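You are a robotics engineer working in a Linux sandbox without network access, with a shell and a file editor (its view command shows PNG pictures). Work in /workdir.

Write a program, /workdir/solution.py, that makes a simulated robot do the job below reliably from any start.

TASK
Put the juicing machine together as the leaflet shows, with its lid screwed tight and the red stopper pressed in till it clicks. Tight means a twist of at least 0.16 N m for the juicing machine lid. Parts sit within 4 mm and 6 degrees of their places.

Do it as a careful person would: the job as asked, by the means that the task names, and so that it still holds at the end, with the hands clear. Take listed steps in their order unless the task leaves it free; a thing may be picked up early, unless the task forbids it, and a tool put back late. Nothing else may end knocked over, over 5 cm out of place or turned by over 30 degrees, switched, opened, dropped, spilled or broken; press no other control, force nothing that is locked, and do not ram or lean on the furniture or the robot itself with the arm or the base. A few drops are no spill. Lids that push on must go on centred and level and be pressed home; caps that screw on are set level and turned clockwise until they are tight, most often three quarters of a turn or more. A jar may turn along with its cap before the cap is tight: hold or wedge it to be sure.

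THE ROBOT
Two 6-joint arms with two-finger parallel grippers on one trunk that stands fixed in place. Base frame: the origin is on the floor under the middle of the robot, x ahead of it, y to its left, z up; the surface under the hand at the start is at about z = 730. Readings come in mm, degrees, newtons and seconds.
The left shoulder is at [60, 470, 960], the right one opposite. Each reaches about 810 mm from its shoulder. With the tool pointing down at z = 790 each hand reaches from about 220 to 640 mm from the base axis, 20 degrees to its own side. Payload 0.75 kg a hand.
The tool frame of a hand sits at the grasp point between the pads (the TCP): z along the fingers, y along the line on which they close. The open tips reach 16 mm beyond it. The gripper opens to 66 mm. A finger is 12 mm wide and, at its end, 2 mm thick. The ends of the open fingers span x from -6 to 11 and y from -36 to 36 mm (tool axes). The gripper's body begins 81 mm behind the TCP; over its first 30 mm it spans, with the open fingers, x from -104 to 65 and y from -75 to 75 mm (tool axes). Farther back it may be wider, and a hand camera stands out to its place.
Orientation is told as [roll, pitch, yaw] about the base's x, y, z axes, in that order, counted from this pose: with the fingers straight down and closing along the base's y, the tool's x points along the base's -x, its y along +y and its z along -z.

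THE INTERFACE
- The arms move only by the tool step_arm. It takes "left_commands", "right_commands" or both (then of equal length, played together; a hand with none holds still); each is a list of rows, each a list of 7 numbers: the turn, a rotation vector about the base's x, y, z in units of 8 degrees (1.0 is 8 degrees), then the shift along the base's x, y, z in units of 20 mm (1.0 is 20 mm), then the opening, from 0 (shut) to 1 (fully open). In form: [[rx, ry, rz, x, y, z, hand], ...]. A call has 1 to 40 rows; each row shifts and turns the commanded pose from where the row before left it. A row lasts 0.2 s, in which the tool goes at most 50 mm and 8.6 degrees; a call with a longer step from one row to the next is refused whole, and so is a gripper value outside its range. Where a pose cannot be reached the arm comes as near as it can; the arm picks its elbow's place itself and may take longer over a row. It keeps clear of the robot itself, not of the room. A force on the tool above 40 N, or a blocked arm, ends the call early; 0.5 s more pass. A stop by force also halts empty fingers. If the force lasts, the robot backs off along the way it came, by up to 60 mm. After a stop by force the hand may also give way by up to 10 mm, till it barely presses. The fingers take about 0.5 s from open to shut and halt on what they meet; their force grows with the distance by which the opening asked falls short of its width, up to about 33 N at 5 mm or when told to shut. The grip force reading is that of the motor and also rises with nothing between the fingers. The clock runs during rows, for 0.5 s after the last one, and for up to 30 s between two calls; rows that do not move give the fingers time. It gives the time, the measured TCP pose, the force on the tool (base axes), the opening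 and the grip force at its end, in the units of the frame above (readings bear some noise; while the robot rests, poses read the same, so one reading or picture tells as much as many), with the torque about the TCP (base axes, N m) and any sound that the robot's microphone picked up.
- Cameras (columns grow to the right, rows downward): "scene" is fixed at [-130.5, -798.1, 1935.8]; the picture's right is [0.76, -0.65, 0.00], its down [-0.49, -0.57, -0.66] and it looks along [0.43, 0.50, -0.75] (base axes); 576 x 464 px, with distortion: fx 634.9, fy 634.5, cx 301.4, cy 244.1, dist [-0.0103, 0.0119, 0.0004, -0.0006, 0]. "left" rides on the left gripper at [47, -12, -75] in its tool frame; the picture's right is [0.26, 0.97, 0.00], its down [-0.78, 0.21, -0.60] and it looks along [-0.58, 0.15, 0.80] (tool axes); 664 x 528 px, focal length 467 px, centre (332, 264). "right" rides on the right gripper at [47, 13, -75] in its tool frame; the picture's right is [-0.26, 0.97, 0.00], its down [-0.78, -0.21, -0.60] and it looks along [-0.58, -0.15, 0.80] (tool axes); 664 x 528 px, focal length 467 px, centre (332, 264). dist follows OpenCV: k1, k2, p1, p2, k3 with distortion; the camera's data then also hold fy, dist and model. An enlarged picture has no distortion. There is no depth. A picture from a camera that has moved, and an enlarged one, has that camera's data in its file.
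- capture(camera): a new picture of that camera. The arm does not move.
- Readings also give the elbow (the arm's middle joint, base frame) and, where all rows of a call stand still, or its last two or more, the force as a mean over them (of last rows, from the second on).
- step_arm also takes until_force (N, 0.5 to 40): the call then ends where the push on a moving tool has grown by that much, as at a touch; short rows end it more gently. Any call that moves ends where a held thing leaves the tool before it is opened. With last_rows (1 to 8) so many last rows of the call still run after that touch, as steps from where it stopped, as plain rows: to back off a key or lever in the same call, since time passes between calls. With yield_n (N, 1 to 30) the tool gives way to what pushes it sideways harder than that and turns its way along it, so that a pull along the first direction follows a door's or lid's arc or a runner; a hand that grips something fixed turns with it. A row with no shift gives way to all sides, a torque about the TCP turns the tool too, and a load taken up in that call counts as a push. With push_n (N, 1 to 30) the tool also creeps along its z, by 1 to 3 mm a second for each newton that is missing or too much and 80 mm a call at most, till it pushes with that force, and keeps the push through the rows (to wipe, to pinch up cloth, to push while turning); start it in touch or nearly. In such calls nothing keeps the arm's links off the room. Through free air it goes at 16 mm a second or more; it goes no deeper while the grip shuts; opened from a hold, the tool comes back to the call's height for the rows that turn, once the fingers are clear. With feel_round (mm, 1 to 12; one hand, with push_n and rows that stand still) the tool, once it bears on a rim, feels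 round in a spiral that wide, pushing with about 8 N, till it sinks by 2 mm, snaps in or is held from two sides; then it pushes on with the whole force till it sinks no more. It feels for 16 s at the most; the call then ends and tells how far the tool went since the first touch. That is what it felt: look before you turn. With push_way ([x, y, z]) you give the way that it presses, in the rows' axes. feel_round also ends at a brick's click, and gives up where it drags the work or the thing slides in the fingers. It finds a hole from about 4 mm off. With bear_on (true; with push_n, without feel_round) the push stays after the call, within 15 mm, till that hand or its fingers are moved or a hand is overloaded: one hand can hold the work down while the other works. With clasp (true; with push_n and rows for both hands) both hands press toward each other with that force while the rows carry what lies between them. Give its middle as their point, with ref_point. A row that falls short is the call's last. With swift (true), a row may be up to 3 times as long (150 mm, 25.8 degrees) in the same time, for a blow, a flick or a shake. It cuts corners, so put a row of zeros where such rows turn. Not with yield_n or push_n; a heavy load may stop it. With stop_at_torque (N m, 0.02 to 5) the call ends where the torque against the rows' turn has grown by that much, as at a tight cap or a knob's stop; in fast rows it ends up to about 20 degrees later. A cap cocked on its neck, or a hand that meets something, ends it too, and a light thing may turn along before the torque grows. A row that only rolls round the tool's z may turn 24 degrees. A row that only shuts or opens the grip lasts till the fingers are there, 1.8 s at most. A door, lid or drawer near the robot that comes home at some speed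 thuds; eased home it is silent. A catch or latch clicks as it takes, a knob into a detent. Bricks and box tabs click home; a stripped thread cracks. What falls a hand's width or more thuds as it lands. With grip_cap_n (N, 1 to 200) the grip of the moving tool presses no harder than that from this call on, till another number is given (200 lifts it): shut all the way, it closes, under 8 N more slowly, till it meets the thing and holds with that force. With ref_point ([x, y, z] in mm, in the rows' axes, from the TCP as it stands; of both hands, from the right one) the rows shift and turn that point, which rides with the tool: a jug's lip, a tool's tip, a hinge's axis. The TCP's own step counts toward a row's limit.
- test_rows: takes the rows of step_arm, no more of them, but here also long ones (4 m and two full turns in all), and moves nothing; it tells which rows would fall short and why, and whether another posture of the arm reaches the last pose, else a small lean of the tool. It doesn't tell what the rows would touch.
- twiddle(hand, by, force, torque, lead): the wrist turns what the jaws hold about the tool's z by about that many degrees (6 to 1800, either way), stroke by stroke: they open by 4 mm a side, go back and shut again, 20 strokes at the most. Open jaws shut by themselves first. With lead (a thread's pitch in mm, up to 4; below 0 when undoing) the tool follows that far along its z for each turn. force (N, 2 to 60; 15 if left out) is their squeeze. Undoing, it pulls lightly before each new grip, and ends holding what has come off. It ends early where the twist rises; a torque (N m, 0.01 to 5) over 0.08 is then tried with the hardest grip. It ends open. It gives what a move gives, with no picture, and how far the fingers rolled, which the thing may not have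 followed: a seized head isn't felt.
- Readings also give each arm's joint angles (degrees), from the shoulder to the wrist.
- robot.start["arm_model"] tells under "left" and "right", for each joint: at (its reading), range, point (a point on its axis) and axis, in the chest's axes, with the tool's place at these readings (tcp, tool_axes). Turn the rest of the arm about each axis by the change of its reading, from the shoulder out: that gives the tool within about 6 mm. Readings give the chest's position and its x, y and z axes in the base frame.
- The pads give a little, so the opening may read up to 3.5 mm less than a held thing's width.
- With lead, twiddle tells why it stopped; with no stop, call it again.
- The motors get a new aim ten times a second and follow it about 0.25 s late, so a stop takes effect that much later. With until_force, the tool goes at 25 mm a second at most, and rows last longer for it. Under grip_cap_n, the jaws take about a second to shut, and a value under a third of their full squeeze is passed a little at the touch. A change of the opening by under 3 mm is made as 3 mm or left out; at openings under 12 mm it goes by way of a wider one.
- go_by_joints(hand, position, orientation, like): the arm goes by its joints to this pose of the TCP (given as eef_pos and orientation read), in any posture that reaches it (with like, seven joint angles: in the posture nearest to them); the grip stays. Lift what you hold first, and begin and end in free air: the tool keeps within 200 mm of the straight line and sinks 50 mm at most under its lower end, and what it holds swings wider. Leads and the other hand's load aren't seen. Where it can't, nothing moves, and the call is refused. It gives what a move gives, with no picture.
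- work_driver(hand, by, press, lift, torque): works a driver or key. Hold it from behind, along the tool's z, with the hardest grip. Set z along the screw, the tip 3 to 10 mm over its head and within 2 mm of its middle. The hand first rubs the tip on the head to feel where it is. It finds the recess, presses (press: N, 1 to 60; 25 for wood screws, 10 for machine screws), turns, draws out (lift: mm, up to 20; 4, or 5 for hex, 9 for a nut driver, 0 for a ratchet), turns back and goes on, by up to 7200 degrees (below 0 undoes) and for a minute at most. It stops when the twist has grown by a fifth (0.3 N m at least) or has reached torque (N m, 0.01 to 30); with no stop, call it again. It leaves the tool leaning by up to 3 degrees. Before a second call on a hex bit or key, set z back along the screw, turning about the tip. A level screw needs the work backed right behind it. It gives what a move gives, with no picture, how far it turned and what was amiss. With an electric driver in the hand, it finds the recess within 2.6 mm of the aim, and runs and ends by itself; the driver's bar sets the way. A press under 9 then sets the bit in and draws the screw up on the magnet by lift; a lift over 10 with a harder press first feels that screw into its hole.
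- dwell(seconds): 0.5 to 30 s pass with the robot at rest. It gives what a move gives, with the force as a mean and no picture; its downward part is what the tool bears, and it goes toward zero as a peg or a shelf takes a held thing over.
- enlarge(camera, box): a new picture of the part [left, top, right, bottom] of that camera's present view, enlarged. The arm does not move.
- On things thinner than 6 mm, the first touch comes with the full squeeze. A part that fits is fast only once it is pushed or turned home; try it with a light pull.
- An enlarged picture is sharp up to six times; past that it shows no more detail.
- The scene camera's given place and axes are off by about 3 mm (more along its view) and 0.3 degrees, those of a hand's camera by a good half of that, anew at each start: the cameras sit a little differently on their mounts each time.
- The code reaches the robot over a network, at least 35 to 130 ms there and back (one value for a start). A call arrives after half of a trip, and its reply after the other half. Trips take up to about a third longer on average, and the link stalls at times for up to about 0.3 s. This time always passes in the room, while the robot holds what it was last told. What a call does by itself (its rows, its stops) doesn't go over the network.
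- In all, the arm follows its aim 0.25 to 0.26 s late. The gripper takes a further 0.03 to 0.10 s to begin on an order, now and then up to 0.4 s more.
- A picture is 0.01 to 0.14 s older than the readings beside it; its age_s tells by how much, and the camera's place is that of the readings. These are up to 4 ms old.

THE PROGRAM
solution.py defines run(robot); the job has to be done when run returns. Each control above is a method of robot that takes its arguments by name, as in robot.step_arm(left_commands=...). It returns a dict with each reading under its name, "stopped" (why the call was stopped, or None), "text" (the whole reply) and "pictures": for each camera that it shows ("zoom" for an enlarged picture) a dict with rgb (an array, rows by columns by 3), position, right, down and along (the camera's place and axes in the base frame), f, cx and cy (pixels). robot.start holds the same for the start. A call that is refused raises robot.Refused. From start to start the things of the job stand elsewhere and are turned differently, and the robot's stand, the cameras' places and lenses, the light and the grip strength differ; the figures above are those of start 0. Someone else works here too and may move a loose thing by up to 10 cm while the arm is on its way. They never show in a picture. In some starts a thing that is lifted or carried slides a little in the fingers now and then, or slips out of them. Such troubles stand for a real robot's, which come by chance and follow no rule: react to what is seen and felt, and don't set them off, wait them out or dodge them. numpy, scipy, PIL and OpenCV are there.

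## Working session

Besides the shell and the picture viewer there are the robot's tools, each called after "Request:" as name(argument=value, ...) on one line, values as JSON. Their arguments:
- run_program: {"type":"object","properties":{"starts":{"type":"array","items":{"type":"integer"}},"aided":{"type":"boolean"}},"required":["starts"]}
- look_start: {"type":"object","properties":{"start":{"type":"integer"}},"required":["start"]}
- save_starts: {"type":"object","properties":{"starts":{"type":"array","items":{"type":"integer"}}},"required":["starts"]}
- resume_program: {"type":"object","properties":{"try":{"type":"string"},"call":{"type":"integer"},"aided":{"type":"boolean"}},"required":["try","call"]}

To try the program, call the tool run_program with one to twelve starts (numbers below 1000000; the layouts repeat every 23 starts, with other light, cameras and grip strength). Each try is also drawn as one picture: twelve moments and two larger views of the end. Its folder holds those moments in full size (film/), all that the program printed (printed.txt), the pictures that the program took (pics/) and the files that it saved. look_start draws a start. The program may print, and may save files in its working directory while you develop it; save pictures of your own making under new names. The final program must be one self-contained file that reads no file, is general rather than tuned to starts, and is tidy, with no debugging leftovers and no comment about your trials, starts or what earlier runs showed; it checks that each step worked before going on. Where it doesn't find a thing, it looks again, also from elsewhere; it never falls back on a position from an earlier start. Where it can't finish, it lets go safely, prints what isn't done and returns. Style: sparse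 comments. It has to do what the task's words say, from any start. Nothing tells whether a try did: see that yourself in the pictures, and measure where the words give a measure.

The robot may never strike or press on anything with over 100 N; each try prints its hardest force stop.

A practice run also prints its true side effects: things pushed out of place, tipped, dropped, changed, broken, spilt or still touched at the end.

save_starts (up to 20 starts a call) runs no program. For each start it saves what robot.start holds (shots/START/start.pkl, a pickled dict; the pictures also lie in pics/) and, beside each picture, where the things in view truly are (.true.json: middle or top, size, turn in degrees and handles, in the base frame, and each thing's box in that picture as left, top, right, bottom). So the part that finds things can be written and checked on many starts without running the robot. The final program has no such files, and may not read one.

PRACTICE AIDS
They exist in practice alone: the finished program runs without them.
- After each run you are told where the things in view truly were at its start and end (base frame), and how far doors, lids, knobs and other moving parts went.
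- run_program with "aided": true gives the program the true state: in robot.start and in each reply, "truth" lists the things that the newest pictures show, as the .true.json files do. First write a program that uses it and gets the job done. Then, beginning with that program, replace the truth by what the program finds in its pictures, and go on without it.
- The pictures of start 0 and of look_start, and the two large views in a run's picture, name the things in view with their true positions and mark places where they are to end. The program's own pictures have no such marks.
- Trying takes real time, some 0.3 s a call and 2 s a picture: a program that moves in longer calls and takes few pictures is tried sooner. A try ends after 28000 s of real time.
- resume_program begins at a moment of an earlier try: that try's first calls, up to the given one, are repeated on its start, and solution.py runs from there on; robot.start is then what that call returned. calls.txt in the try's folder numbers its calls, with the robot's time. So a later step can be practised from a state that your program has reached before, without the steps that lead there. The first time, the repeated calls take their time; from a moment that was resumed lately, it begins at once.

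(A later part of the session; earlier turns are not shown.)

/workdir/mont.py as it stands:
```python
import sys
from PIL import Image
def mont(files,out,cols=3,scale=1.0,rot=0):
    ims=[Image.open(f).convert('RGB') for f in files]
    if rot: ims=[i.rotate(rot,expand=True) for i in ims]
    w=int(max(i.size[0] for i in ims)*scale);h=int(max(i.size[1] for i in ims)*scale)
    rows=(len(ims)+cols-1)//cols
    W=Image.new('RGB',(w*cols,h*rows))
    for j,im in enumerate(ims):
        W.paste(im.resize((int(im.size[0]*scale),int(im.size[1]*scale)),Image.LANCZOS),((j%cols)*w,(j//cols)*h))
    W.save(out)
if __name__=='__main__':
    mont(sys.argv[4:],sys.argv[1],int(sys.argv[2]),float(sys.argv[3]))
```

```bash
cd /workdir; cat dev/p1_geometry.py dev/p2_shapes.py
```

```text
"""Assembles the juicing machine in the order of its leaflet.

Every part is a known shape whose edges are fitted to the pictures. One Kalman filter holds the
poses of all parts together with the errors of the two arms and of the cameras, so that each
picture, from whichever camera, tells where the hands and the parts really are.
Lengths are in mm; angles are in degrees, except in twists, which turn by radians.
"""
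import cv2
import numpy as np
from scipy.spatial import ConvexHull
from scipy.spatial.transform import Rotation

TABLE, TRAY = 730.0, 735.0
UP = np.array([0.0, 0.0, 1.0])
DOWN_POSE = np.diag([-1.0, 1.0, -1.0])
DEG = np.pi / 180


# ---------------------------------------------------------------- geometry

def turn(vector):
    return Rotation.from_rotvec(vector).as_matrix()


def about(axis, angle):
    return turn(np.eye(3)["xyz".index(axis)] * angle * DEG)


def frame(point=(0, 0, 0), axes=np.eye(3)):
    pose = np.eye(4)
    pose[:3, :3], pose[:3, 3] = axes, point
    return pose


def inverse(pose):
    return frame(-pose[:3, :3].T @ pose[:3, 3], pose[:3, :3].T)


def carry(pose, points):
    return np.asarray(points, float) @ pose[:3, :3].T + pose[:3, 3]


def twisted(pose, twist):
    """The pose shifted by twist[:3] and turned about its own origin by twist[3:]."""
    return frame(pose[:3, 3] + twist[:3], turn(twist[3:]) @ pose[:3, :3])


def twist_between(start, end):
    spin = Rotation.from_matrix(end[:3, :3] @ start[:3, :3].T).as_rotvec()
    return np.r_[end[:3, 3] - start[:3, 3], spin]


def shifted(pose, by):
    return frame(pose[:3, 3] + by, pose[:3, :3])


def norm(vector):
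    return float(np.linalg.norm(vector))


def unit(vector):
    return np.asarray(vector, float) / max(norm(vector), 1e-9)


def bearing(vector):
    return float(np.arctan2(vector[1], vector[0]) / DEG)


def wrapped(angle):
    return (angle + 180) % 360 - 180


def tilt_of(pose):
    return float(np.arccos(np.clip(pose[2, 2], -1, 1)) / DEG)


def polar(radius, angle, z=0.0):
    return np.array([radius * np.cos(angle * DEG), radius * np.sin(angle * DEG), z])


def lever(offset):
    """Carries a twist over to a point that lies at this offset from its centre."""
    x, y, z = offset
    matrix = np.eye(6)
    matrix[:3, 3:] = [[0, z, -y], [-z, 0, x], [y, -x, 0]]
    return matrix


def both(axes):
    return np.kron(np.eye(2), axes)


def spread(mm, degrees):
    return np.r_[np.ones(3) * mm, np.ones(3) * np.multiply(degrees, DEG)]


class Lathe:
    """A surface of revolution about an upright axis, given by its (radius, height) profile."""

    def __init__(self, profile, at=(0, 0), opaque=True):
        self.profile = np.array(profile, float)
        self.at = np.r_[at[:2], 0.0]
        self.opaque = opaque

    def hides(self, eye, rays, ends):
        eye = eye - self.at
        (r0, z0), (r1, z1) = self.profile[:-1].T, self.profile[1:].T
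        z1 = np.where(abs(z1 - z0) < 0.02, z0 + 0.02, z1)
        slope = (r1 - r0) / (z1 - z0)
        start, rate = r0 + slope * (eye[2] - z0), slope * rays[:, 2:]
        a = (rays[:, :2] ** 2).sum(1)[:, None] - rate ** 2
        b = (rays[:, :2] @ eye[:2])[:, None] - start * rate
        square = b * b - a * (eye[:2] @ eye[:2] - start ** 2)
        root, a = np.sqrt(np.maximum(square, 0)), np.where(abs(a) < 1e-9, 1e-9, a)
        hit = np.zeros(len(rays), bool)
        for t in ((-b - root) / a, (-b + root) / a):
            z = eye[2] + t * rays[:, 2:]
            hit |= ((square > 0) & (t > 0) & (t < ends[:, None]) & ((z - z0) * (z - z1) <= 0)).any(1)
        return hit

    def distance(self, points):
        local = points - self.at
        flat = np.stack([np.hypot(local[:, 0], local[:, 1]), local[:, 2]], 1)[:, None] - self.profile[:-1]
        side = np.diff(self.profile, axis=0)
        along = np.clip((flat * side).sum(2) / (side ** 2).sum(1), 0, 1)
        return np.sqrt(((flat - along[..., None] * side) ** 2).sum(2).min(1))

    def corners(self):
        return np.array([polar(r, a, z) + self.at for r, z in self.profile for a in range(0, 360, 30)])


class Hull:
    """A convex solid."""

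    def __init__(self, points, margin=0.0):
        self.points = np.array(points, float)
        self.planes = np.unique(ConvexHull(self.points).equations.round(5), axis=0)
        self.margin = margin
        self.opaque = True

    def hides(self, eye, rays, ends):
        height = self.planes[:, :3] @ eye + self.planes[:, 3] - self.margin
        rate = rays @ self.planes[:, :3].T
        t = -height / np.where(abs(rate) < 1e-9, 1e-9, rate)
        enter = np.where(rate <= -1e-9, t, -np.inf).max(1)
        leave = np.where(rate > -1e-9, t, np.inf).min(1)
        return (enter < np.minimum(leave, ends)) & (enter > 0)

    def distance(self, points):
        return (points @ self.planes[:, :3].T + self.planes[:, 3]).max(1)

    def corners(self):
        return self.points


def box(xs, ys, zs, angle=0.0):
    return np.array([[x, y, z] for x in xs for y in ys for z in zs], float) @ about("z", angle).T


def box_edges(xs, ys, zs, angle=0.0):
    points = box(xs, ys, zs, angle)
    pairs = [(0, 4), (1, 5), (2, 6), (3, 7), (4, 5), (6, 7), (4, 6), (5, 7)]
    return [points[list(pair)] for pair in pairs]


class Shape:
    """Solids, and the edges that show in pictures: rings, straight lines and outlines of cones.

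    A ring is (radius, height[, x, y[, from angle, to angle]]), a cone (r0, z0, r1, z1[, x, y]).
    """

    def __init__(self, solids, rings=(), cones=(), lines=()):
        self.solids = solids
        self.rings = [tuple(ring) + (0, 0, 0, 360)[len(ring) - 2:] for ring in rings]
        self.cones = [tuple(cone) + (0, 0)[len(cone) - 4:] for cone in cones]
        self.lines = [np.array(line[i:i + 2], float) for line in lines for i in range(len(line) - 1)]
        self.corners = np.concatenate([solid.corners() for solid in solids])
        self.middle = (self.corners.min(0) + self.corners.max(0)) / 2
        self.size = np.linalg.norm(self.corners - self.middle, axis=1).max()
        self.height = self.corners[:, 2].max()
        self.radius = np.hypot(*self.corners[:, :2].T).max()

    def edges(self, eye, step):
        """Points about one step apart on all edges seen from the eye, with tangents and edge numbers."""
        pieces = []
        for radius, z, x, y, first, last in self.rings:
            count = max(int((last - first) * DEG * radius / step), int((last - first) / 24), 2)
            angle = (first + (np.arange(count) + 0.5) / count * (last - first)) * DEG
            cos, sin = np.cos(angle), np.sin(angle)
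            pieces.append((np.stack([x + radius * cos, y + radius * sin, z + 0 * cos], 1),
                           np.stack([-sin, cos, 0 * cos], 1)))
        lines = list(self.lines)
        for r0, z0, r1, z1, x, y in self.cones:
            away = eye[:2] - (x, y)
            ratio = (r0 + (r1 - r0) / (z1 - z0) * (eye[2] - z0)) / max(norm(away), 1e-6)
            for side in (-1, 1):
                angle = bearing(away) + side * np.arccos(np.clip(ratio, -1, 1)) / DEG
                ends = np.array([polar(r0, angle, z0), polar(r1, angle, z1)]) + (x, y, 0)
                lines.append(ends if abs(ratio) < 0.97 else ends[[0, 0]])
        for start, end in lines:
            count = int(norm(end - start) / step)
            along = (np.arange(count)[:, None] + 0.5) / max(count, 1)
            pieces.append((start + along * (end - start), np.tile(unit(end - start), (count, 1))))
        numbers = np.concatenate([np.full(len(piece[0]), i) for i, piece in enumerate(pieces)])
        return np.concatenate([p[0] for p in pieces]), np.concatenate([p[1] for p in pieces]), numbers

    def hides(self, pose, eye, points, slack=2.5):
        """Which of the points this shape hides from the eye."""
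        back = inverse(pose)
        eye = carry(back, eye)
        rays = carry(back, points) - eye
        length = np.linalg.norm(rays, axis=1)
        along = np.clip(rays @ (self.middle - eye) / length ** 2, 0, 1)
        near = np.linalg.norm(eye + along[:, None] * rays - self.middle, axis=1) < self.size + 5
        hidden = np.zeros(len(points), bool)
        if near.any():
            for solid in self.solids:
                if solid.opaque:
                    hidden[near] |= solid.hides(eye, rays[near], 1 - slack / length[near])
        return hidden

    def distance(self, pose, points):
        local = carry(inverse(pose), points)
        result = np.linalg.norm(local - self.middle, axis=1) - self.size
        near = result < 40
        if near.any():
            result[near] = np.min([solid.distance(local[near]) for solid in self.solids], axis=0)
        return result
# ---------------------------------------------------------------- the parts

DECK = 141.0
JUICE_SIDE, PULP_SIDE = 215.0, 145.0
SPOUT_RADIUS, SPOUT_TOP = 109.5, 24.0
RING_RADIUS, PLATE_TOP = 125.5, 10.0


def rounded_rectangle(half_x, half_y, z, corner):
    return [[(x, -half_y + corner, z), (x, half_y - corner, z)] for x in (-half_x, half_x)] + \
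           [[(-half_x + corner, y, z), (half_x - corner, y, z)] for y in (-half_y, half_y)]


def base_shape():
    half = [(-153, 105), (-148, 117), (-136, 122), (-54, 122), (59, 64), (72, 48), (78, 22)]
    outline = half + [(x, -y) for x, y in half[::-1]]
    seats = [tuple(polar(RING_RADIUS, side)[:2]) for side in (JUICE_SIDE, PULP_SIDE)]
    solids = [Hull([(x, y, z) for x, y in outline for z in (0, PLATE_TOP)]),
              Lathe([(66, 10), (69.5, 22), (71, 35), (71, 100), (69.7, 129), (69.7, DECK), (10, DECK), (10, 156),
                     (7.5, 157), (7.5, 183), (0, 186)]),
              Lathe([(69.7, DECK), (69.7, 156), (64.7, 156), (64.7, DECK)])]
    solids += [Lathe([(42.5, 10), (42.5, 14), (39, 14), (39, 10)], at) for at in seats]
    rings = [(69.8, 129), (7.7, 183.2), (10, 155.7)]
    rings += [(r, 156.1, 0, 0, *span) for r in (64.7, 69.7) for span in ((-132, 132), (158, 202))]
    rings += [(r, z, *at) for at in seats for r, z in ((42.4, 13.5), (39.3, 13.5))]
    lines = [[(x, y, z) for x, y in outline + outline[:1]] for z in (1, 9)]
    return Shape(solids, rings, [(70.7, 40, 70.5, 120), (7.5, 158, 7.5, 182), (9.8, 143, 9.8, 155)], lines)


def bowl_shape():
    pulp, juice = ((62, 115), (-10.5, 10.5), (2, 21.5), PULP_SIDE), ((62, 99), (-10.5, 10.5), (2, 16.5), JUICE_SIDE)
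    x, y, _ = polar(SPOUT_RADIUS, JUICE_SIDE)
    solids = [Lathe([(15.5, 0), (62.5, 0), (64.5, 85), (61.5, 85), (59, 5), (15.5, 5), (15.5, 0)], opaque=False),
              Hull(box(*pulp)), Hull(box(*juice)),
              Lathe([(7, 0), (11.5, 0), (11.5, SPOUT_TOP), (7, SPOUT_TOP), (7, 0)], (x, y))]
    rings = [(64.5, 84.7), (61.5, 85), (62.5, 0.8), (58.5, 5), (15.5, 4),
             (11.5, 23.7, x, y), (7, 23, x, y), (11.5, 0, x, y)]
    return Shape(solids, rings, [(62.5, 0, 64.5, 85), (11.5, 0, 11.5, 23, x, y)], box_edges(*pulp) + box_edges(*juice))


def cage_shape():
    hoops = [Lathe([(53, 52.5), (57.7, 52.5), (57.7, 62), (53, 61), (53, 52.5)]),
             Lathe([(47, 0), (55.7, 1), (55.7, 8), (47, 8), (47, 0)])]
    bars = Lathe([(54, 8), (56, 53)], opaque=False)
    rings = [(57.8, 62), (53, 60.8), (53.2, 52.5), (57.5, 52.3), (55.8, 8), (47, 8), (55.5, 1.6), (47.2, 0.3)]
    return Shape(hoops + [bars], rings)


CUP_PROFILE = [(0, 0), (36.5, 0), (43, 95), (40, 95), (33.7, 4), (0, 4)]
SHAPES = {
    "base": base_shape(),
    "beaker": Shape([Lathe(CUP_PROFILE, opaque=False)],
                    [(43, 95), (40, 95), (41.8, 72.7), (40.5, 52.5), (39, 30), (36.4, 0), (33.9, 4.5)],
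                    [(36.5, 0, 43, 95)]),
    "cup": Shape([Lathe(CUP_PROFILE)], [(42.9, 95), (40, 95), (36.5, 0.5)], [(36.3, 0, 42.8, 95)]),
    "sieve": Shape([Lathe([(0, 0), (25, 0), (38, 17), (38.5, 26.5), (46, 26.5), (46, 31), (35.5, 31), (34, 18),
                           (23.5, 2.5), (0, 2.5)])],
                   [(46, 31), (35.5, 31.1), (45.8, 26.6), (34, 18), (38, 17), (25, 0)], [(25, 0, 37, 16)]),
    "bowl": bowl_shape(),
    "seal": Shape([Lathe([(10.5, 1.5), (15, 0), (15, 5), (18.6, 5), (19, 19), (10.5, 19), (10.5, 1.5)])],
                  [(19, 19), (10.5, 19.1), (18.6, 5), (10.7, 1.7)], [(18.8, 5, 19, 19)]),
    "cage": cage_shape(),
    "strainer": Shape([Lathe([(30, 0), (39, 1), (39, 8), (50.5, 67.5), (59, 67.5), (59.3, 74), (48.8, 74),
                              (47.5, 65.5), (37, 8), (30, 8), (30, 0)])],
                      [(59.3, 74), (48.8, 74), (58.8, 67.5), (47.5, 65.5), (38.7, 7.5), (39.2, 1.4)],
                      [(39.4, 8, 50.4, 67)]),
    "auger": Shape([Lathe([(0, 0), (26.4, 0), (33, 30), (34, 49.6), (20, 57.4), (10.8, 57.4), (10.7, 78), (0, 80)])],
                   [(10.7, 78), (10.9, 57.4), (34, 49.6), (26.4, 0)], [(10.7, 58, 10.7, 78)]),
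    "lid": Shape([Lathe([(66, 0), (70.3, 0), (70.3, 15), (60, 14.8), (66, 0)]),
                  Lathe([(60, 14.8), (27, 15.5), (27, 81), (24, 81), (24, 12)], opaque=False)],
                 [(70.2, 15), (60, 14.8), (69.8, -0.5), (26.8, 79.8), (24, 80), (27, 15.5)], [(27, 15, 27, 80)]),
    "hopper": Shape([Lathe([(27.8, 1), (31.3, 0), (31, 17), (54.6, 43), (53, 44), (28, 18), (23, 17.5), (23, 14),
                            (28, 14), (27.8, 1)])],
                    [(54.6, 43.3), (22.8, 17.5), (31.4, 0.2), (27.8, 1)], [(31.3, 0, 31, 16), (30.6, 17, 54.5, 43)]),
    "pusher": Shape([Lathe([(0, 0), (21.3, 1), (21.3, 52), (27.6, 52), (28, 55.8), (14, 56.8), (16.8, 84.3),
                            (13, 89.7), (0, 90)])],
                    [(28, 55.8), (27.6, 52), (16.8, 84.3), (13, 89.7), (14, 56.8), (21.8, 1.8)],
                    [(21.3, 2, 21.3, 52), (14, 57, 16.9, 84)]),
    "stopper": Shape([Lathe([(0, 0), (7, 0), (7, 14), (11, 14), (11, 30), (9, 32), (0, 32)])],
                     [(7, 0.5), (11, 14), (10.5, 31)], [(7, 1, 7, 14), (11, 14, 11, 30)]),
    "tray": Shape([Hull(box((-175, 175), (-160, 160), (0, 5)))],
                  lines=rounded_rectangle(175, 160, 9, 20) + rounded_rectangle(172, 157, 9, 20)),
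}


def finger_shape(side):
    sections = [(16, -6, 7, 0, 2.5), (-40, -23, 24, 5, 24), (-50, -27, 28, 6, 26), (-71, -20, 20, 7, 26)]
    return Shape([Hull([(x, side * y, z) for z, x0, x1, y0, y1 in sections for x in (x0, x1) for y in (y0, y1)], 2.0)])


FINGERS = {side: finger_shape(side) for side in (-1, 1)}
PALM = Shape([Hull(box((-22, 30), (-75, 75), (-100, -71)), 2.0), Hull(box((-42, 28), (-32, 32), (-215, -100)), 2.0),
              Hull(box((-118, -42), (-24, 24), (-152, -108)), 2.0)])
LINK = Shape([Hull(box((-28, 28), (-32, 32), (-20, 320)))])
```

```bash
cd /workdir; cat dev/p3_vision.py dev/devlib.py dev/x0.py dev/c7.py
```

```text
# ---------------------------------------------------------------- pictures

class Picture:
    """A picture with its edge maps. Its pose has x to the right, y down and z along the view."""
    BINS = 8

    def __init__(self, data):
        self.f, self.centre = float(data["f"]), np.array([data["cx"], data["cy"]]) - 0.5
        axes = np.stack([data["right"], data["down"], data["along"]], 1)
        self.pose = frame(data["position"], Rotation.from_matrix(axes).as_matrix())
        self.rgb = np.ascontiguousarray(data["rgb"][..., :3])
        if data.get("dist") is not None:
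            lens = np.array([[self.f, 0, self.centre[0]], [0, data.get("fy", self.f), self.centre[1]], [0, 0, 1]])
            plain = np.array([[self.f, 0, self.centre[0]], [0, self.f, self.centre[1]], [0, 0, 1]])
            self.rgb = cv2.undistort(self.rgb, lens, np.array(data["dist"], float), None, plain)
        self.size = np.array(self.rgb.shape[1::-1])
        level = cv2.GaussianBlur(np.log(self.rgb.astype(np.float32) + 25), (0, 0), 1.0)
        gx, gy = (cv2.Sobel(level, -1, i, 1 - i, scale=1 / 8) for i in (1, 0))
        self.tensor = np.dstack([(gx * gx).sum(2), (gx * gy).sum(2), (gy * gy).sum(2)])
        self.grain = max(float(np.sqrt(np.median(self.tensor[..., 0] + self.tensor[..., 2]))), 0.004)
        self.ridges, self.maps = None, {}

    def project(self, pose, points):
        local = (points - pose[:3, 3]) @ pose[:3, :3]
        depth = np.maximum(local[..., 2], 1e-3)
        return self.centre + self.f * local[..., :2] / depth[..., None], local[..., 2]

    def rays(self, pose, pixels):
        flat = (np.asarray(pixels, float) - self.centre) / self.f
        return np.concatenate([flat, np.ones(flat.shape[:-1] + (1,))], -1) @ pose[:3, :3].T

    def inside(self, pixels, border=4):
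        return ((pixels > border) & (pixels < self.size - 1 - border)).all(-1)

    def quality(self, strength):
        over = np.maximum(strength - 1.2 * self.grain, 0)
        return over / (over + 2.0 * self.grain)

    def crossings(self, pixels, normals, reach):
        """Offsets and qualities of the edges that cross each normal."""
        offsets = np.arange(-reach - 1, reach + 1.1, 1.0)
        along = normals[:, ::-1] * (1, -1)
        tensor = 0
        for slide in (-1.5, 0, 1.5):
            at = ((pixels + slide * along)[:, None] + offsets[:, None] * normals[:, None]).astype(np.float32)
            tensor = tensor + cv2.remap(self.tensor, at[..., 0], at[..., 1], cv2.INTER_LINEAR) / 3
        nx, ny = normals[:, :1], normals[:, 1:]
        across = tensor[..., 0] * nx * nx + 2 * tensor[..., 1] * nx * ny + tensor[..., 2] * ny * ny
        strength = np.sqrt(np.maximum(across - 4 * (tensor[..., 0] + tensor[..., 2] - across), 0))
        before, here, after = strength[:, :-2], strength[:, 1:-1], strength[:, 2:]
        peak = (here >= before) & (here > after)
        fine = (after - before) / np.maximum(4 * here - 2 * before - 2 * after, 1e-9)
        quality = self.quality(here) * peak
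        best = np.argsort(-quality, axis=1)[:, :4]
        return np.take_along_axis(offsets[1:-1] + fine * peak, best, 1), np.take_along_axis(quality, best, 1)

    def edge_map(self, blur):
        """For each direction, how near each pixel is to an edge; texture counts for little."""
        if self.ridges is None:
            xx, xy, yy = np.moveaxis(self.tensor, 2, 0)
            angle = 0.5 * np.arctan2(2 * xy, xx - yy)
            strength = np.sqrt(np.hypot(xx - yy, 2 * xy))
            rows, columns = np.indices(strength.shape, np.float32)
            dx, dy = np.cos(angle), np.sin(angle)
            thin = np.ones(strength.shape, bool)
            for way in (-1, 1):
                thin &= strength >= cv2.remap(strength, columns + way * dx, rows + way * dy, cv2.INTER_LINEAR)
            weight, place = self.quality(strength) * thin, angle / np.pi * self.BINS
            half = self.BINS / 2
            self.ridges = [weight * np.clip(1.6 - abs((place - k + half) % self.BINS - half) * 1.2, 0, 1)
                           for k in range(self.BINS)]
        if blur not in self.maps:
            maps = np.array([cv2.GaussianBlur(ridge, (0, 0), blur) for ridge in self.ridges]) * (blur * 2.5)
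            maps = np.minimum(maps, 1.0)
            maps -= maps.mean(0)
            maps[:, [0, -1]] = maps[:, :, [0, -1]] = 0
            self.maps[blur] = maps
        return self.maps[blur]

    def match(self, pixels, normals, blur):
        """Edge evidence at the pixels (any leading axes) for edges with these normals."""
        maps = self.edge_map(blur)
        bins = np.round(np.arctan2(normals[..., 1], normals[..., 0]) / np.pi * self.BINS).astype(np.int32) % self.BINS
        x = np.clip(pixels[..., 0] + 0.5, 0, self.size[0] - 1).astype(np.int32)
        y = np.clip(pixels[..., 1] + 0.5, 0, self.size[1] - 1).astype(np.int32)
        return maps.ravel()[(bins * self.size[1] + y) * self.size[0] + x]


class Edges:
    """The visible edge points of some bodies in one picture, and how they move with each body."""

    def __init__(self, picture, eye, bodies, screens, spacing=5.0, border=4):
        rows = []
        for owner, (shape, pose) in enumerate(bodies):
            middle = carry(pose, shape.middle)
            away = norm(middle - eye[:3, 3])
            pixel, depth = picture.project(eye, middle)
            if away > 2 * shape.size and (depth < 0 or not picture.inside(pixel, -2 * picture.f * shape.size / depth)):
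                continue
            step = max(spacing * max(away, 100) / picture.f, 0.8)
            points, tangents, numbers = shape.edges(carry(inverse(pose), eye[:3, 3]), step)
            rows.append(np.c_[carry(pose, points), tangents @ pose[:3, :3].T, np.full(len(points), owner), numbers,
                              np.full(len(points), step), np.tile(pose[:3, 3], (len(points), 1))])
        rows = np.concatenate(rows) if rows else np.zeros((0, 12))
        pixels, depth = picture.project(eye, rows[:, :3])
        rows = rows[(depth > 30) & picture.inside(pixels, border)]
        for shape, pose in screens:
            if len(rows):
                rows = rows[~shape.hides(pose, eye[:3, 3], rows[:, :3])]
        self.points, self.owner, self.number = rows[:, :3], rows[:, 6].astype(int), rows[:, 7].astype(int)
        self.pixels, self.depth = picture.project(eye, self.points)
        flat = (self.pixels - picture.centre) / picture.f
        slope = (eye[:3, :2].T - flat[:, :, None] * eye[:3, 2]) * (picture.f / self.depth)[:, None, None]
        tangents = np.einsum("nij,nj->ni", slope, rows[:, 3:6])
        length = np.linalg.norm(tangents, axis=1) + 1e-9
        self.normals = tangents[:, ::-1] * (1, -1) / length[:, None]
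        self.scale = picture.f / self.depth
        self.length = rows[:, 8] * length / self.scale
        self.by_body = np.concatenate([slope, np.cross((self.points - rows[:, 9:])[:, None], slope)], 2)
        self.by_eye = -np.concatenate([slope, np.cross((self.points - eye[:3, 3])[:, None], slope)], 2)


def search(picture, edges, motion, rng, keep=6):
    """Likely values of unit-normal unknowns that shift the edge points by motion (points, 2, unknowns)."""
    chosen = rng.permutation(len(motion))[:450]
    pixels, normals = edges.pixels[chosen].astype(np.float32), edges.normals[chosen]
    flat = motion[chosen].reshape(2 * len(chosen), -1)
    _, sizes, ways = np.linalg.svd(flat / np.sqrt(len(chosen)), full_matrices=False)
    ways, sizes = ways[sizes > 0.25], sizes[sizes > 0.25]
    if not len(sizes) or sizes[0] < 1.2:
        return [np.zeros(motion.shape[2])]
    shift = (flat @ ways.T).T.astype(np.float32)
    count = 4000 if sizes[0] > 12 else 700
    tries = rng.normal(size=(count, len(sizes))) * np.where(sizes > 0.2 * sizes[0], 1.2, 0.5)
    tries[0] = 0
    for blur in [6, 6, 3, 3, 1.5, 1.5, 1.5][0 if sizes[0] > 12 else 2 if sizes[0] > 4 else 4:]:
        at = pixels + (tries.astype(np.float32) @ shift).reshape(len(tries), -1, 2)
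        score = picture.match(at, normals, blur).mean(1) - 0.002 * (tries ** 2).sum(1)
        best = []
        for i in np.argsort(-score)[:300]:
            if all(norm((tries[i] - other) * sizes) > 1.5 * blur for other in best):
                best.append(tries[i])
                if len(best) == 12:
                    break
        best = np.array(best)
        parents = best[(len(best) * rng.random(600) ** 2).astype(int)]
        tries = np.r_[best, parents + rng.normal(size=parents.shape) * np.minimum(0.45 * blur / sizes, 0.5)]
    return [np.zeros(motion.shape[2])] + list(best[:keep] @ ways)


def settle(picture, edges, motion, start, prior, widths=(2.0, 1.4, 1.0, 0.8), reach=6):
    """Fits the edge points to the picture's edges, from this start, against a unit-normal prior at `prior`.

    Returns the unknowns, their information matrix, each point's support and the fit's merit.
    """
    rate = np.einsum("ni,nik->nk", edges.normals, motion)
    offsets, quality = picture.crossings(edges.pixels + motion @ start, edges.normals, reach)
    offsets = offsets + (rate @ start)[:, None]
    # Neighbouring points share the model's error, so a stretch of edge counts as one reading.
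    noise = (0.3 ** 2 + (0.22 * edges.scale) ** 2) * np.maximum(20 / np.maximum(edges.length, 0.05), 1)
    values = start
    for width in np.repeat(widths, 2):
        width = np.hypot(width, 0.22 * edges.scale)[:, None]
        weights = quality * np.exp(-0.5 * ((offsets - (rate @ values)[:, None]) / width) ** 2)
        share = weights / (weights.sum(1, keepdims=True) + 0.2)
        information = np.eye(len(start)) + rate.T @ (rate * (share.sum(1) / noise)[:, None])
        values = np.linalg.solve(information, prior + rate.T @ ((share * offsets).sum(1) / noise))
    support = weights.max(1)
    merit = (support * np.minimum(edges.length * edges.scale, 8)).sum() / 12 - 0.5 * norm(values - prior) ** 2
    return values, information, support, merit
"""loads the parts of the solution into one namespace for offline work"""
import glob,os,pickle,sys,time
HERE=os.path.dirname(os.path.abspath(__file__))
for _f in sorted(glob.glob(HERE+'/p[0-9]_*.py')): exec(compile(open(_f).read(),_f,'exec'),globals())
cv2.setNumThreads(1)
np.set_printoptions(precision=2,suppress=True,linewidth=170)
NAMES={'juicing machine base':'base','pulp cup':'cup','juice beaker':'beaker','froth sieve':'sieve','juicing bowl':'bowl','shaft seal':'seal','wiper cage':'cage','strainer basket':'strainer','juicing auger':'auger','feed hopper':'hopper','food pusher':'pusher','juicing machine lid':'lid','spout stopper':'stopper','juicing machine fittings tray':'trayR','juicing machine parts tray':'trayL'}
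OFFS={'base':(37.5,0,0),'bowl':(18.7,0,0)}
def true_pose(t):
    n=NAMES[t['name']]; R=about('z',t['yaw']+90)
    z=t['foot_top_z'][0]
    if z==735: z=TRAY
    return frame(np.array([*t['centre'][:2],z])+R@OFFS.get(n,(0,0,0)),R)
def shape_of(n): return SHAPES['tray' if n.startswith('tray') else n]
def read_pose(r,h): return frame(r[h+'_eef_pos'],Rotation.from_euler('xyz',r[h+'_orientation'],degrees=True).as_matrix()@DOWN_POSE)
def load(d,c):
    c=dict(c); c['rgb']=cv2.imread(d+'/'+c['file'])[...,::-1]; return Picture(c)
def draw(pic,E,sup=None,s=1,gamma=.7):
    im=(255*(pic.rgb[...,::-1]/255.)**gamma).astype(np.uint8); im=cv2.resize(im,None,fx=s,fy=s,interpolation=cv2.INTER_CUBIC)
    for i,u in enumerate(E.pixels):
        q=1 if sup is None else min(1,sup[i]*2)
        cv2.circle(im,tuple(np.round(((u+.5)*s-.5)*16).astype(int)),12,(0,int(255*q),255 if q<.6 else 0),-1,cv2.LINE_AA,4)
    return im
def tile(ims,cols,f='/tmp/a.png',s=1):
    h=max(i.shape[0] for i in ims); w=max(i.shape[1] for i in ims); rows=(len(ims)+cols-1)//cols
    W=np.zeros((h*rows,w*cols,3),np.uint8)
    for j,i in enumerate(ims): W[j//cols*h:j//cols*h+i.shape[0],j%cols*w:j%cols*w+i.shape[1]]=i
    cv2.imwrite(f,cv2.resize(W,None,fx=s,fy=s,interpolation=cv2.INTER_AREA))
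"""throw-away helpers for exploration"""
import numpy as np, cv2, pickle, json, time
from scipy.spatial.transform import Rotation as Rot
np.set_printoptions(precision=2,suppress=True,linewidth=160)
R0=np.diag([-1.,1,-1])
SH={'left':np.array([60,470,960.]),'right':np.array([60,-470,960.])}
def Rz(a): return Rot.from_euler('z',a,degrees=True).as_matrix()
def Ry(a): return Rot.from_euler('y',a,degrees=True).as_matrix()
def Rx(a): return Rot.from_euler('x',a,degrees=True).as_matrix()
def ori(head,lean=0,roll=0): return Rz(head)@Ry(-lean)@Rz(roll)@R0
def pose(r,h):
    return np.array(r[h+'_eef_pos']), Rot.from_euler('xyz',r[h+'_orientation'],degrees=True).as_matrix()@R0
def project(c,X):
    d=np.asarray(X,float)-c['position']
    z=d@c['along']
    return np.stack([c['cx']+c['f']*(d@c['right'])/z,c['cy']+c['f']*(d@c['down'])/z],-1)
class Bot:
    def __init__(s,robot):
        s.robot=robot; s.r=dict(robot.start); s.grip={'left':1.,'right':1.}; s.log=[]; s.n=0
        s.truth={t['name']:t for t in robot.start.get('truth',[])}
    def upd(s,r):
        for k,v in r.items(): s.r[k]=v
        for t in r.get('truth',[]): s.truth[t['name']]=t
        return r
    def pose(s,h): return pose(s.r,h)
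    def step(s,h,d,rv=(0,0,0),grip=None,v=30,w=6,rest=0,**kw):
        if grip is not None: s.grip[h]=grip
        d=np.array(d,float);rv=np.array(rv,float)
        n=int(max(1,np.ceil(np.linalg.norm(rv)/w),np.ceil(np.linalg.norm(d)/v)))
        rows=[list(rv/8/n)+list(d/20/n)+[s.grip[h]]]*n+[[0]*6+[s.grip[h]]]*rest
        for i in range(0,len(rows),40):
            r=s.upd(s.robot.step_arm(**{h+'_commands':rows[i:i+40]},**kw))
            if r['stopped']: print('STOP',r['stopped']); break
        return r
    def go(s,h,p,R=None,it=1,**kw):
        for i in range(it):
            p0,R0_=s.pose(h)
            if R is None: R=R0_
            r=s.step(h,np.array(p)-p0,Rot.from_matrix(R@R0_.T).as_rotvec(degrees=True),**kw)
            if r['stopped']: break
        return r
    def err(s,h,p,R):
        p0,R0_=s.pose(h); return p0-np.array(p),Rot.from_matrix(R0_@R.T).as_rotvec(degrees=True)
    def keep(s,tag,cam,pic):
        s.n+=1
        d={k:v for k,v in pic.items() if k!='rgb'}
        d.update(tag=tag,cam=cam,file='k%03d_%s.png'%(s.n,tag),r={k:v for k,v in s.r.items() if k not in('pictures','text','truth')},truth=dict(s.truth))
        cv2.imwrite(d['file'],pic['rgb'][...,::-1]); s.log.append(d)
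        pickle.dump(s.log,open('log.pkl','wb'))
        return pic
    def cap(s,cam,tag=''):
        r=s.upd(s.robot.capture(camera=cam)); return s.keep(tag or cam,cam,r['pictures'][cam])
    def zoom(s,cam,box,tag='zoom'):
        r=s.upd(s.robot.enlarge(camera=cam,box=[int(b) for b in box])); return s.keep(tag,cam,r['pictures']['zoom'])
    def zoom_at(s,cam,pic,X,size,tag='zoom'):
        H,W=pic['rgb'].shape[:2]
        u=project(pic,X); z=(np.array(X)-pic['position'])@pic['along']
        hh=max(size*pic['f']/z/2,H/12); hw=hh*W/H
        u=np.clip(u,[hw,hh],[W-hw,H-hh])
        return s.zoom(cam,[u[0]-hw,u[1]-hh,u[0]+hw,u[1]+hh],tag)
from devlib import *
from scipy.optimize import least_squares
class Kin:
    def __init__(s,m):
        k=[0,1,3,4,5,6]; s.at=np.array(m['at'])[k]; s.pt=np.array(m['point'])[k]+(0,0,960); s.ax=np.array([unit(a) for a in np.array(m['axis'])[k]])
        s.tool=frame(np.array(m['tcp'])+(0,0,960),Rotation.from_matrix(np.array(m['tool_axes']).T).as_matrix())
    def fk(s,q):
        T=np.eye(4); P=[];A=[]
        for j in range(6):
            P.append(carry(T,s.pt[j])); A.append(T[:3,:3]@s.ax[j])
            R=turn(s.ax[j]*(q[j]-s.at[j])*DEG); T=T@frame(s.pt[j]-R@s.pt[j],R)
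        return T@s.tool,np.array(P),np.array(A)
def data():
    for d in sorted(glob.glob('../runs/009_*')):
        st=pickle.load(open('../shots/%s/start.pkl'%d.split('start')[1],'rb'))
        for h in ('left','right'):
            K=Kin(st['arm_model'][h]); C=[]
            for c in pickle.load(open(d+'/fit.pkl','rb')):
                if c['cam']!=h or 'full' in c['tag'] or c['sup']<.33 or np.sqrt(np.diag(c['cov']))[:3].max()>.5: continue
                c['q']=np.array(c['r'][h+'_joint angles'])[[0,1,3,4,5,6]]; c['read']=read_pose(c['r'],h); C.append(c)
            yield d,h,K,C
if __name__=='__main__':
  for d,h,K,C in data():
    fe=np.array([twist_between(K.fk(c['q'])[0],c['read']) for c in C]); 
    mount=[inverse(c['read'])@c['given'] for c in C]
    print(d,h,len(C),'fk-read',fe[:,:3].std(0),abs(fe[:,:3]).max().round(2),abs(fe[:,3:]).max()/DEG, 'mount sd',np.std([m[:3,3] for m in mount],0))
    # error expressed as joint angles
    Q=[]
    for c in C:
        T,P,A=K.fk(c['q']); e=twist_between(c['given'],c['eye'])
        J=np.r_[np.cross(A,c['given'][:3,3]-P).T,A.T]
        Q.append(np.linalg.solve(J,e)/DEG)
    Q=np.array(Q); print('   joint err mean',np.median(Q,0),'sd',Q.std(0))
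    def res(x):
        out=[]
        for c in C:
            T0=K.fk(c['q'])[0]; T1=K.fk(c['q']+x[:6])[0]
            eye=T1@inverse(T0)@c['given']; eye=eye@frame(x[6:9],turn(x[9:12]*DEG))
            out.append(twist_between(eye,c['eye'])/spread(1,.3))
        return np.r_[np.ravel(out),x[6:9]/2,x[9:12]/.2]
    r=least_squares(res,np.zeros(12),loss='soft_l1'); e=r.fun[:-6].reshape(-1,6)*spread(1,.3)
    print('   offsets',r.x,'res',e[:,:3].std(0),e[:,3:].std(0)/DEG)
```

```bash
cd /workdir; ls runs runs/009_start11 | head -150; cat solution.py; ls shots/3 shots/3/pics
```

```text
runs:
003_start1
004_start0
005_start11
006_start11
007_start11
007_start15
007_start18
007_start6
008_start17
009_start11
009_start15
009_start18
009_start7
010_start20

runs/009_start11:
calls.txt
film
film.png
fit.pkl
k001_scene.png
k002_juicing_machine_base.png
k003_pulp_cup.png
k004_juice_beaker.png
k005_froth_sieve.png
k006_juicing_bowl.png
k007_shaft_seal.png
k008_wiper_cage.png
k009_strainer_basket.png
k010_juicing_auger.png
k011_feed_hopper.png
k012_food_pusher.png
k013_juicing_machine_lid.png
k014_spout_stopper.png
k015_left.png
k016_left.png
k017_left.png
k018_left.png
k019_left.png
k020_left.png
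k021_left.png
k022_left.png
k023_left.png
k024_left.png
k025_left.png
k026_left.png
k027_left.png
k028_left.png
k029_leftfull.png
k030_left.png
k031_left.png
k032_left.png
k033_left.png
k034_left.png
k035_left.png
k036_left.png
k037_left.png
k038_left.png
k039_left.png
k040_left.png
k041_left.png
k042_left.png
k043_left.png
k044_leftfull.png
k045_left.png
k046_left.png
k047_left.png
k048_left.png
k049_left.png
k050_left.png
k051_left.png
k052_left.png
k053_left.png
k054_left.png
k055_left.png
k056_left.png
k057_left.png
k058_left.png
k059_leftfull.png
k060_right.png
k061_right.png
k062_right.png
k063_right.png
k064_right.png
k065_right.png
k066_right.png
k067_right.png
k068_right.png
k069_right.png
k070_right.png
k071_right.png
k072_right.png
k073_right.png
k074_rightfull.png
k075_right.png
k076_right.png
k077_right.png
k078_right.png
k079_right.png
k080_right.png
k081_right.png
k082_right.png
k083_right.png
k084_right.png
k085_right.png
k086_right.png
k087_right.png
k088_right.png
k089_rightfull.png
k090_right.png
k091_right.png
k092_right.png
k093_right.png
k094_right.png
k095_right.png
k096_right.png
k097_right.png
k098_right.png
k099_right.png
k100_right.png
k101_right.png
k102_right.png
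k103_right.png
k104_rightfull.png
log.pkl
pics
printed.txt
solution.py
import sys; sys.path.insert(0,'/workdir/dev')
from x0 import *
def run(robot):
    b=Bot(robot); h='right'
    b.go('left',[170,250,1020],ori(-60))
    c=robot.start['pictures']['scene']
    p=np.array([430,-200,1060.]); v=p-c['position']; v/=np.linalg.norm(v)
    z=np.cross(v,[0,0,1]); z/=np.linalg.norm(z)
    if z[0]<0: z=-z
    # tool z across the view
    for name,roll in (('a',0),('b',90),('c',-90)):
        x=v if roll==0 else np.cross(z,v)*np.sign(roll)
        R=np.stack([x,np.cross(z,x),z],1)
        r=b.upd(robot.go_by_joints(hand=h,position=list(p),orientation=list(Rot.from_matrix(R@R0).as_euler('xyz',degrees=True))))
        b.go(h,p,R,it=2)
        print(b.err(h,p,R),r[h+'_joint angles'])
        for g in ((1,0) if roll==0 else (0,)):
            b.step(h,[0,0,0],grip=g,rest=2)
            b.zoom_at('scene',c,p-z*75,240,name+str(g))
            if roll==0:
                b.zoom_at('scene',c,p-z*15,100,name+str(g)+'z'); b.cap(h)
shots/3:
pics
start.pkl

shots/3/pics:
000_left.json
000_left.png
000_left.true.json
000_right.json
000_right.png
000_right.true.json
000_scene.json
000_scene.png
000_scene.true.json
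```

View /workdir/start0/pics/000_scene.png

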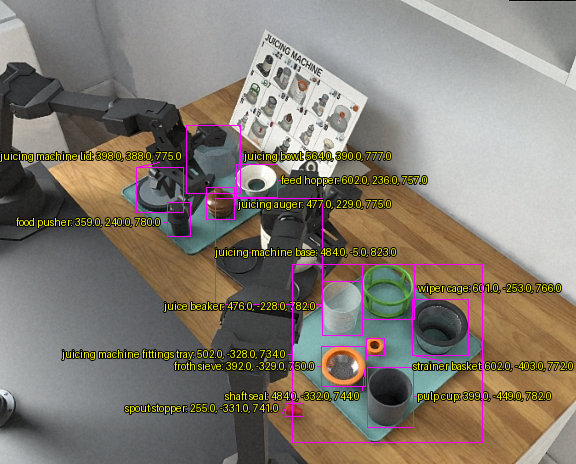

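```bash
cd /workdir; ls runs/003_start1 runs/003_start1/pics runs/004_start0 runs/005_start11 runs/006_start11 runs/007_start6; python3 mont.py /tmp/a.png 4 0.7 runs/009_start11/k00[2-9]*.png runs/009_start11/k01[0-3]*.png
```

```text
runs/003_start1:
calls.txt
film
film.png
pics
printed.txt
solution.py

runs/003_start1/pics:
000_left.json
000_left.png
000_right.json
000_right.png
000_scene.json
000_scene.png
001_zoom.json
001_zoom.png
002_zoom.json
002_zoom.png
003_zoom.json
003_zoom.png
004_zoom.json
004_zoom.png
005_zoom.json
005_zoom.png
006_zoom.json
006_zoom.png

runs/004_start0:
calls.txt
film
film.png
pics
printed.txt
solution.py

runs/005_start11:
pics

runs/006_start11:
calls.txt
film
film.png
pics
printed.txt
solution.py

runs/007_start6:
calls.txt
film
film.png
k001_scene.png
k002_full.png
k003_juicing_machine_base.png
k004_pulp_cup.png
k005_juice_beaker.png
k006_froth_sieve.png
k007_juicing_bowl.png
k008_shaft_seal.png
k009_wiper_cage.png
k010_strainer_basket.png
k011_juicing_auger.png
k012_feed_hopper.png
k013_food_pusher.png
k014_juicing_machine_lid.png
k015_spout_stopper.png
k016_juicing_machine_fittings_tray.png
k017_juicing_machine_parts_tray.png
log.pkl
pics
printed.txt
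solution.py
```

View /tmp/a.png

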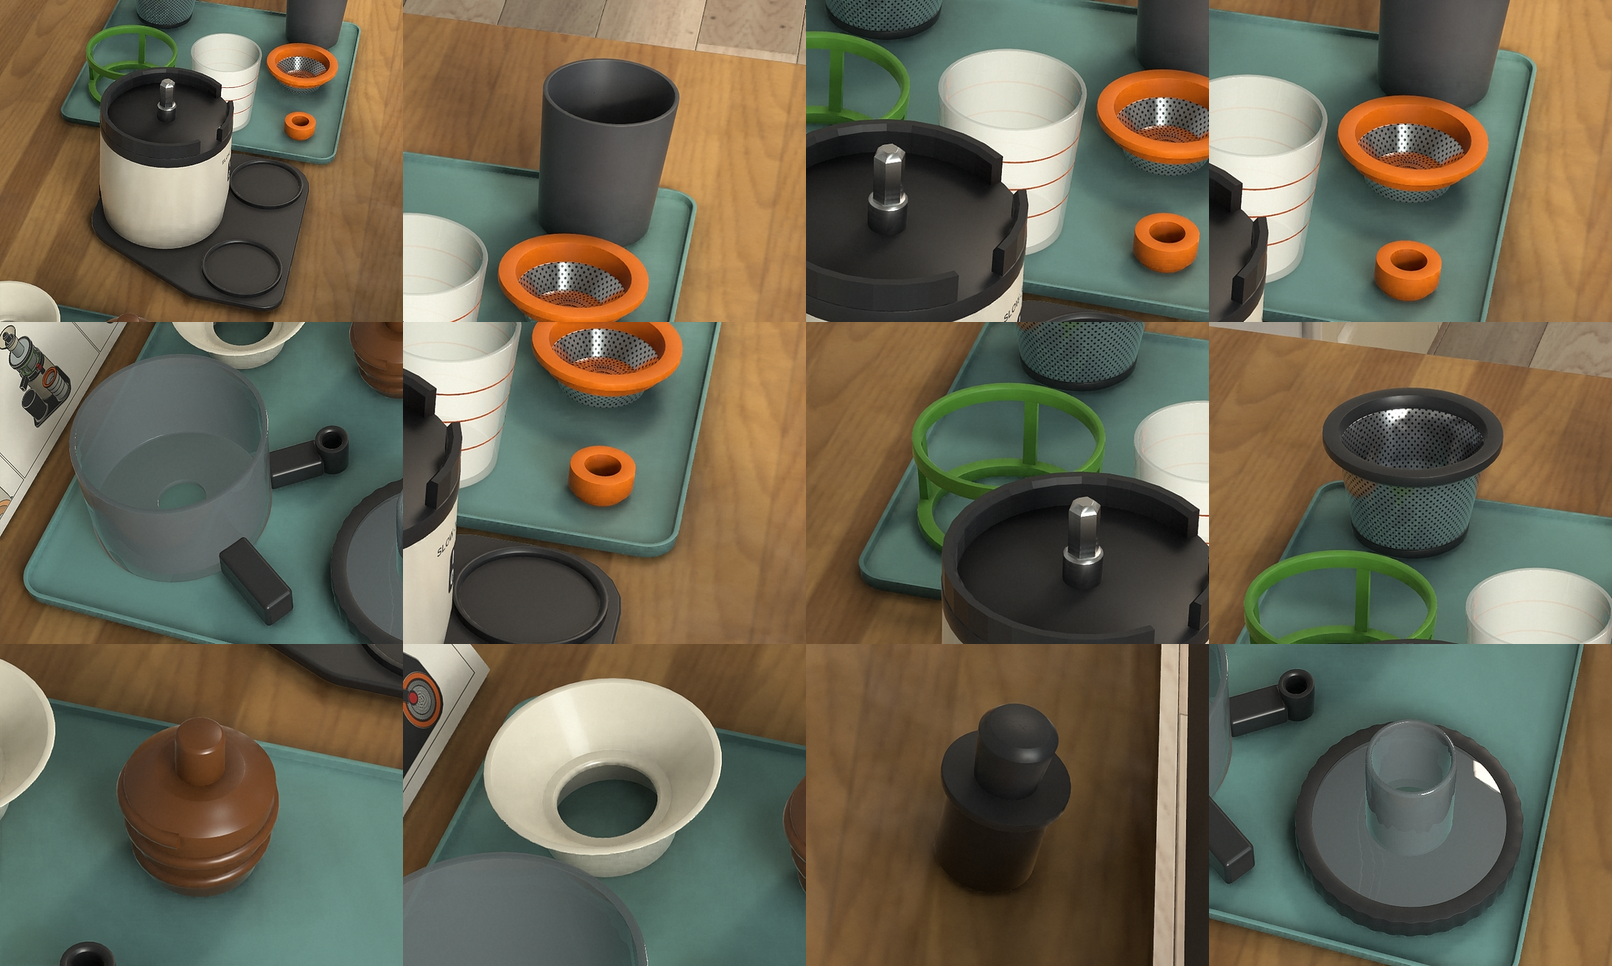

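```bash
cd /workdir; python3 mont.py /tmp/a.png 3 1 runs/003_start1/pics/00[1-6]_zoom.png; python3 mont.py /tmp/b.png 4 0.6 runs/009_start11/k01[5-9]*.png runs/009_start11/k02[0-5]*.png runs/009_start11/k014*.png
```

```text
(no output)
```

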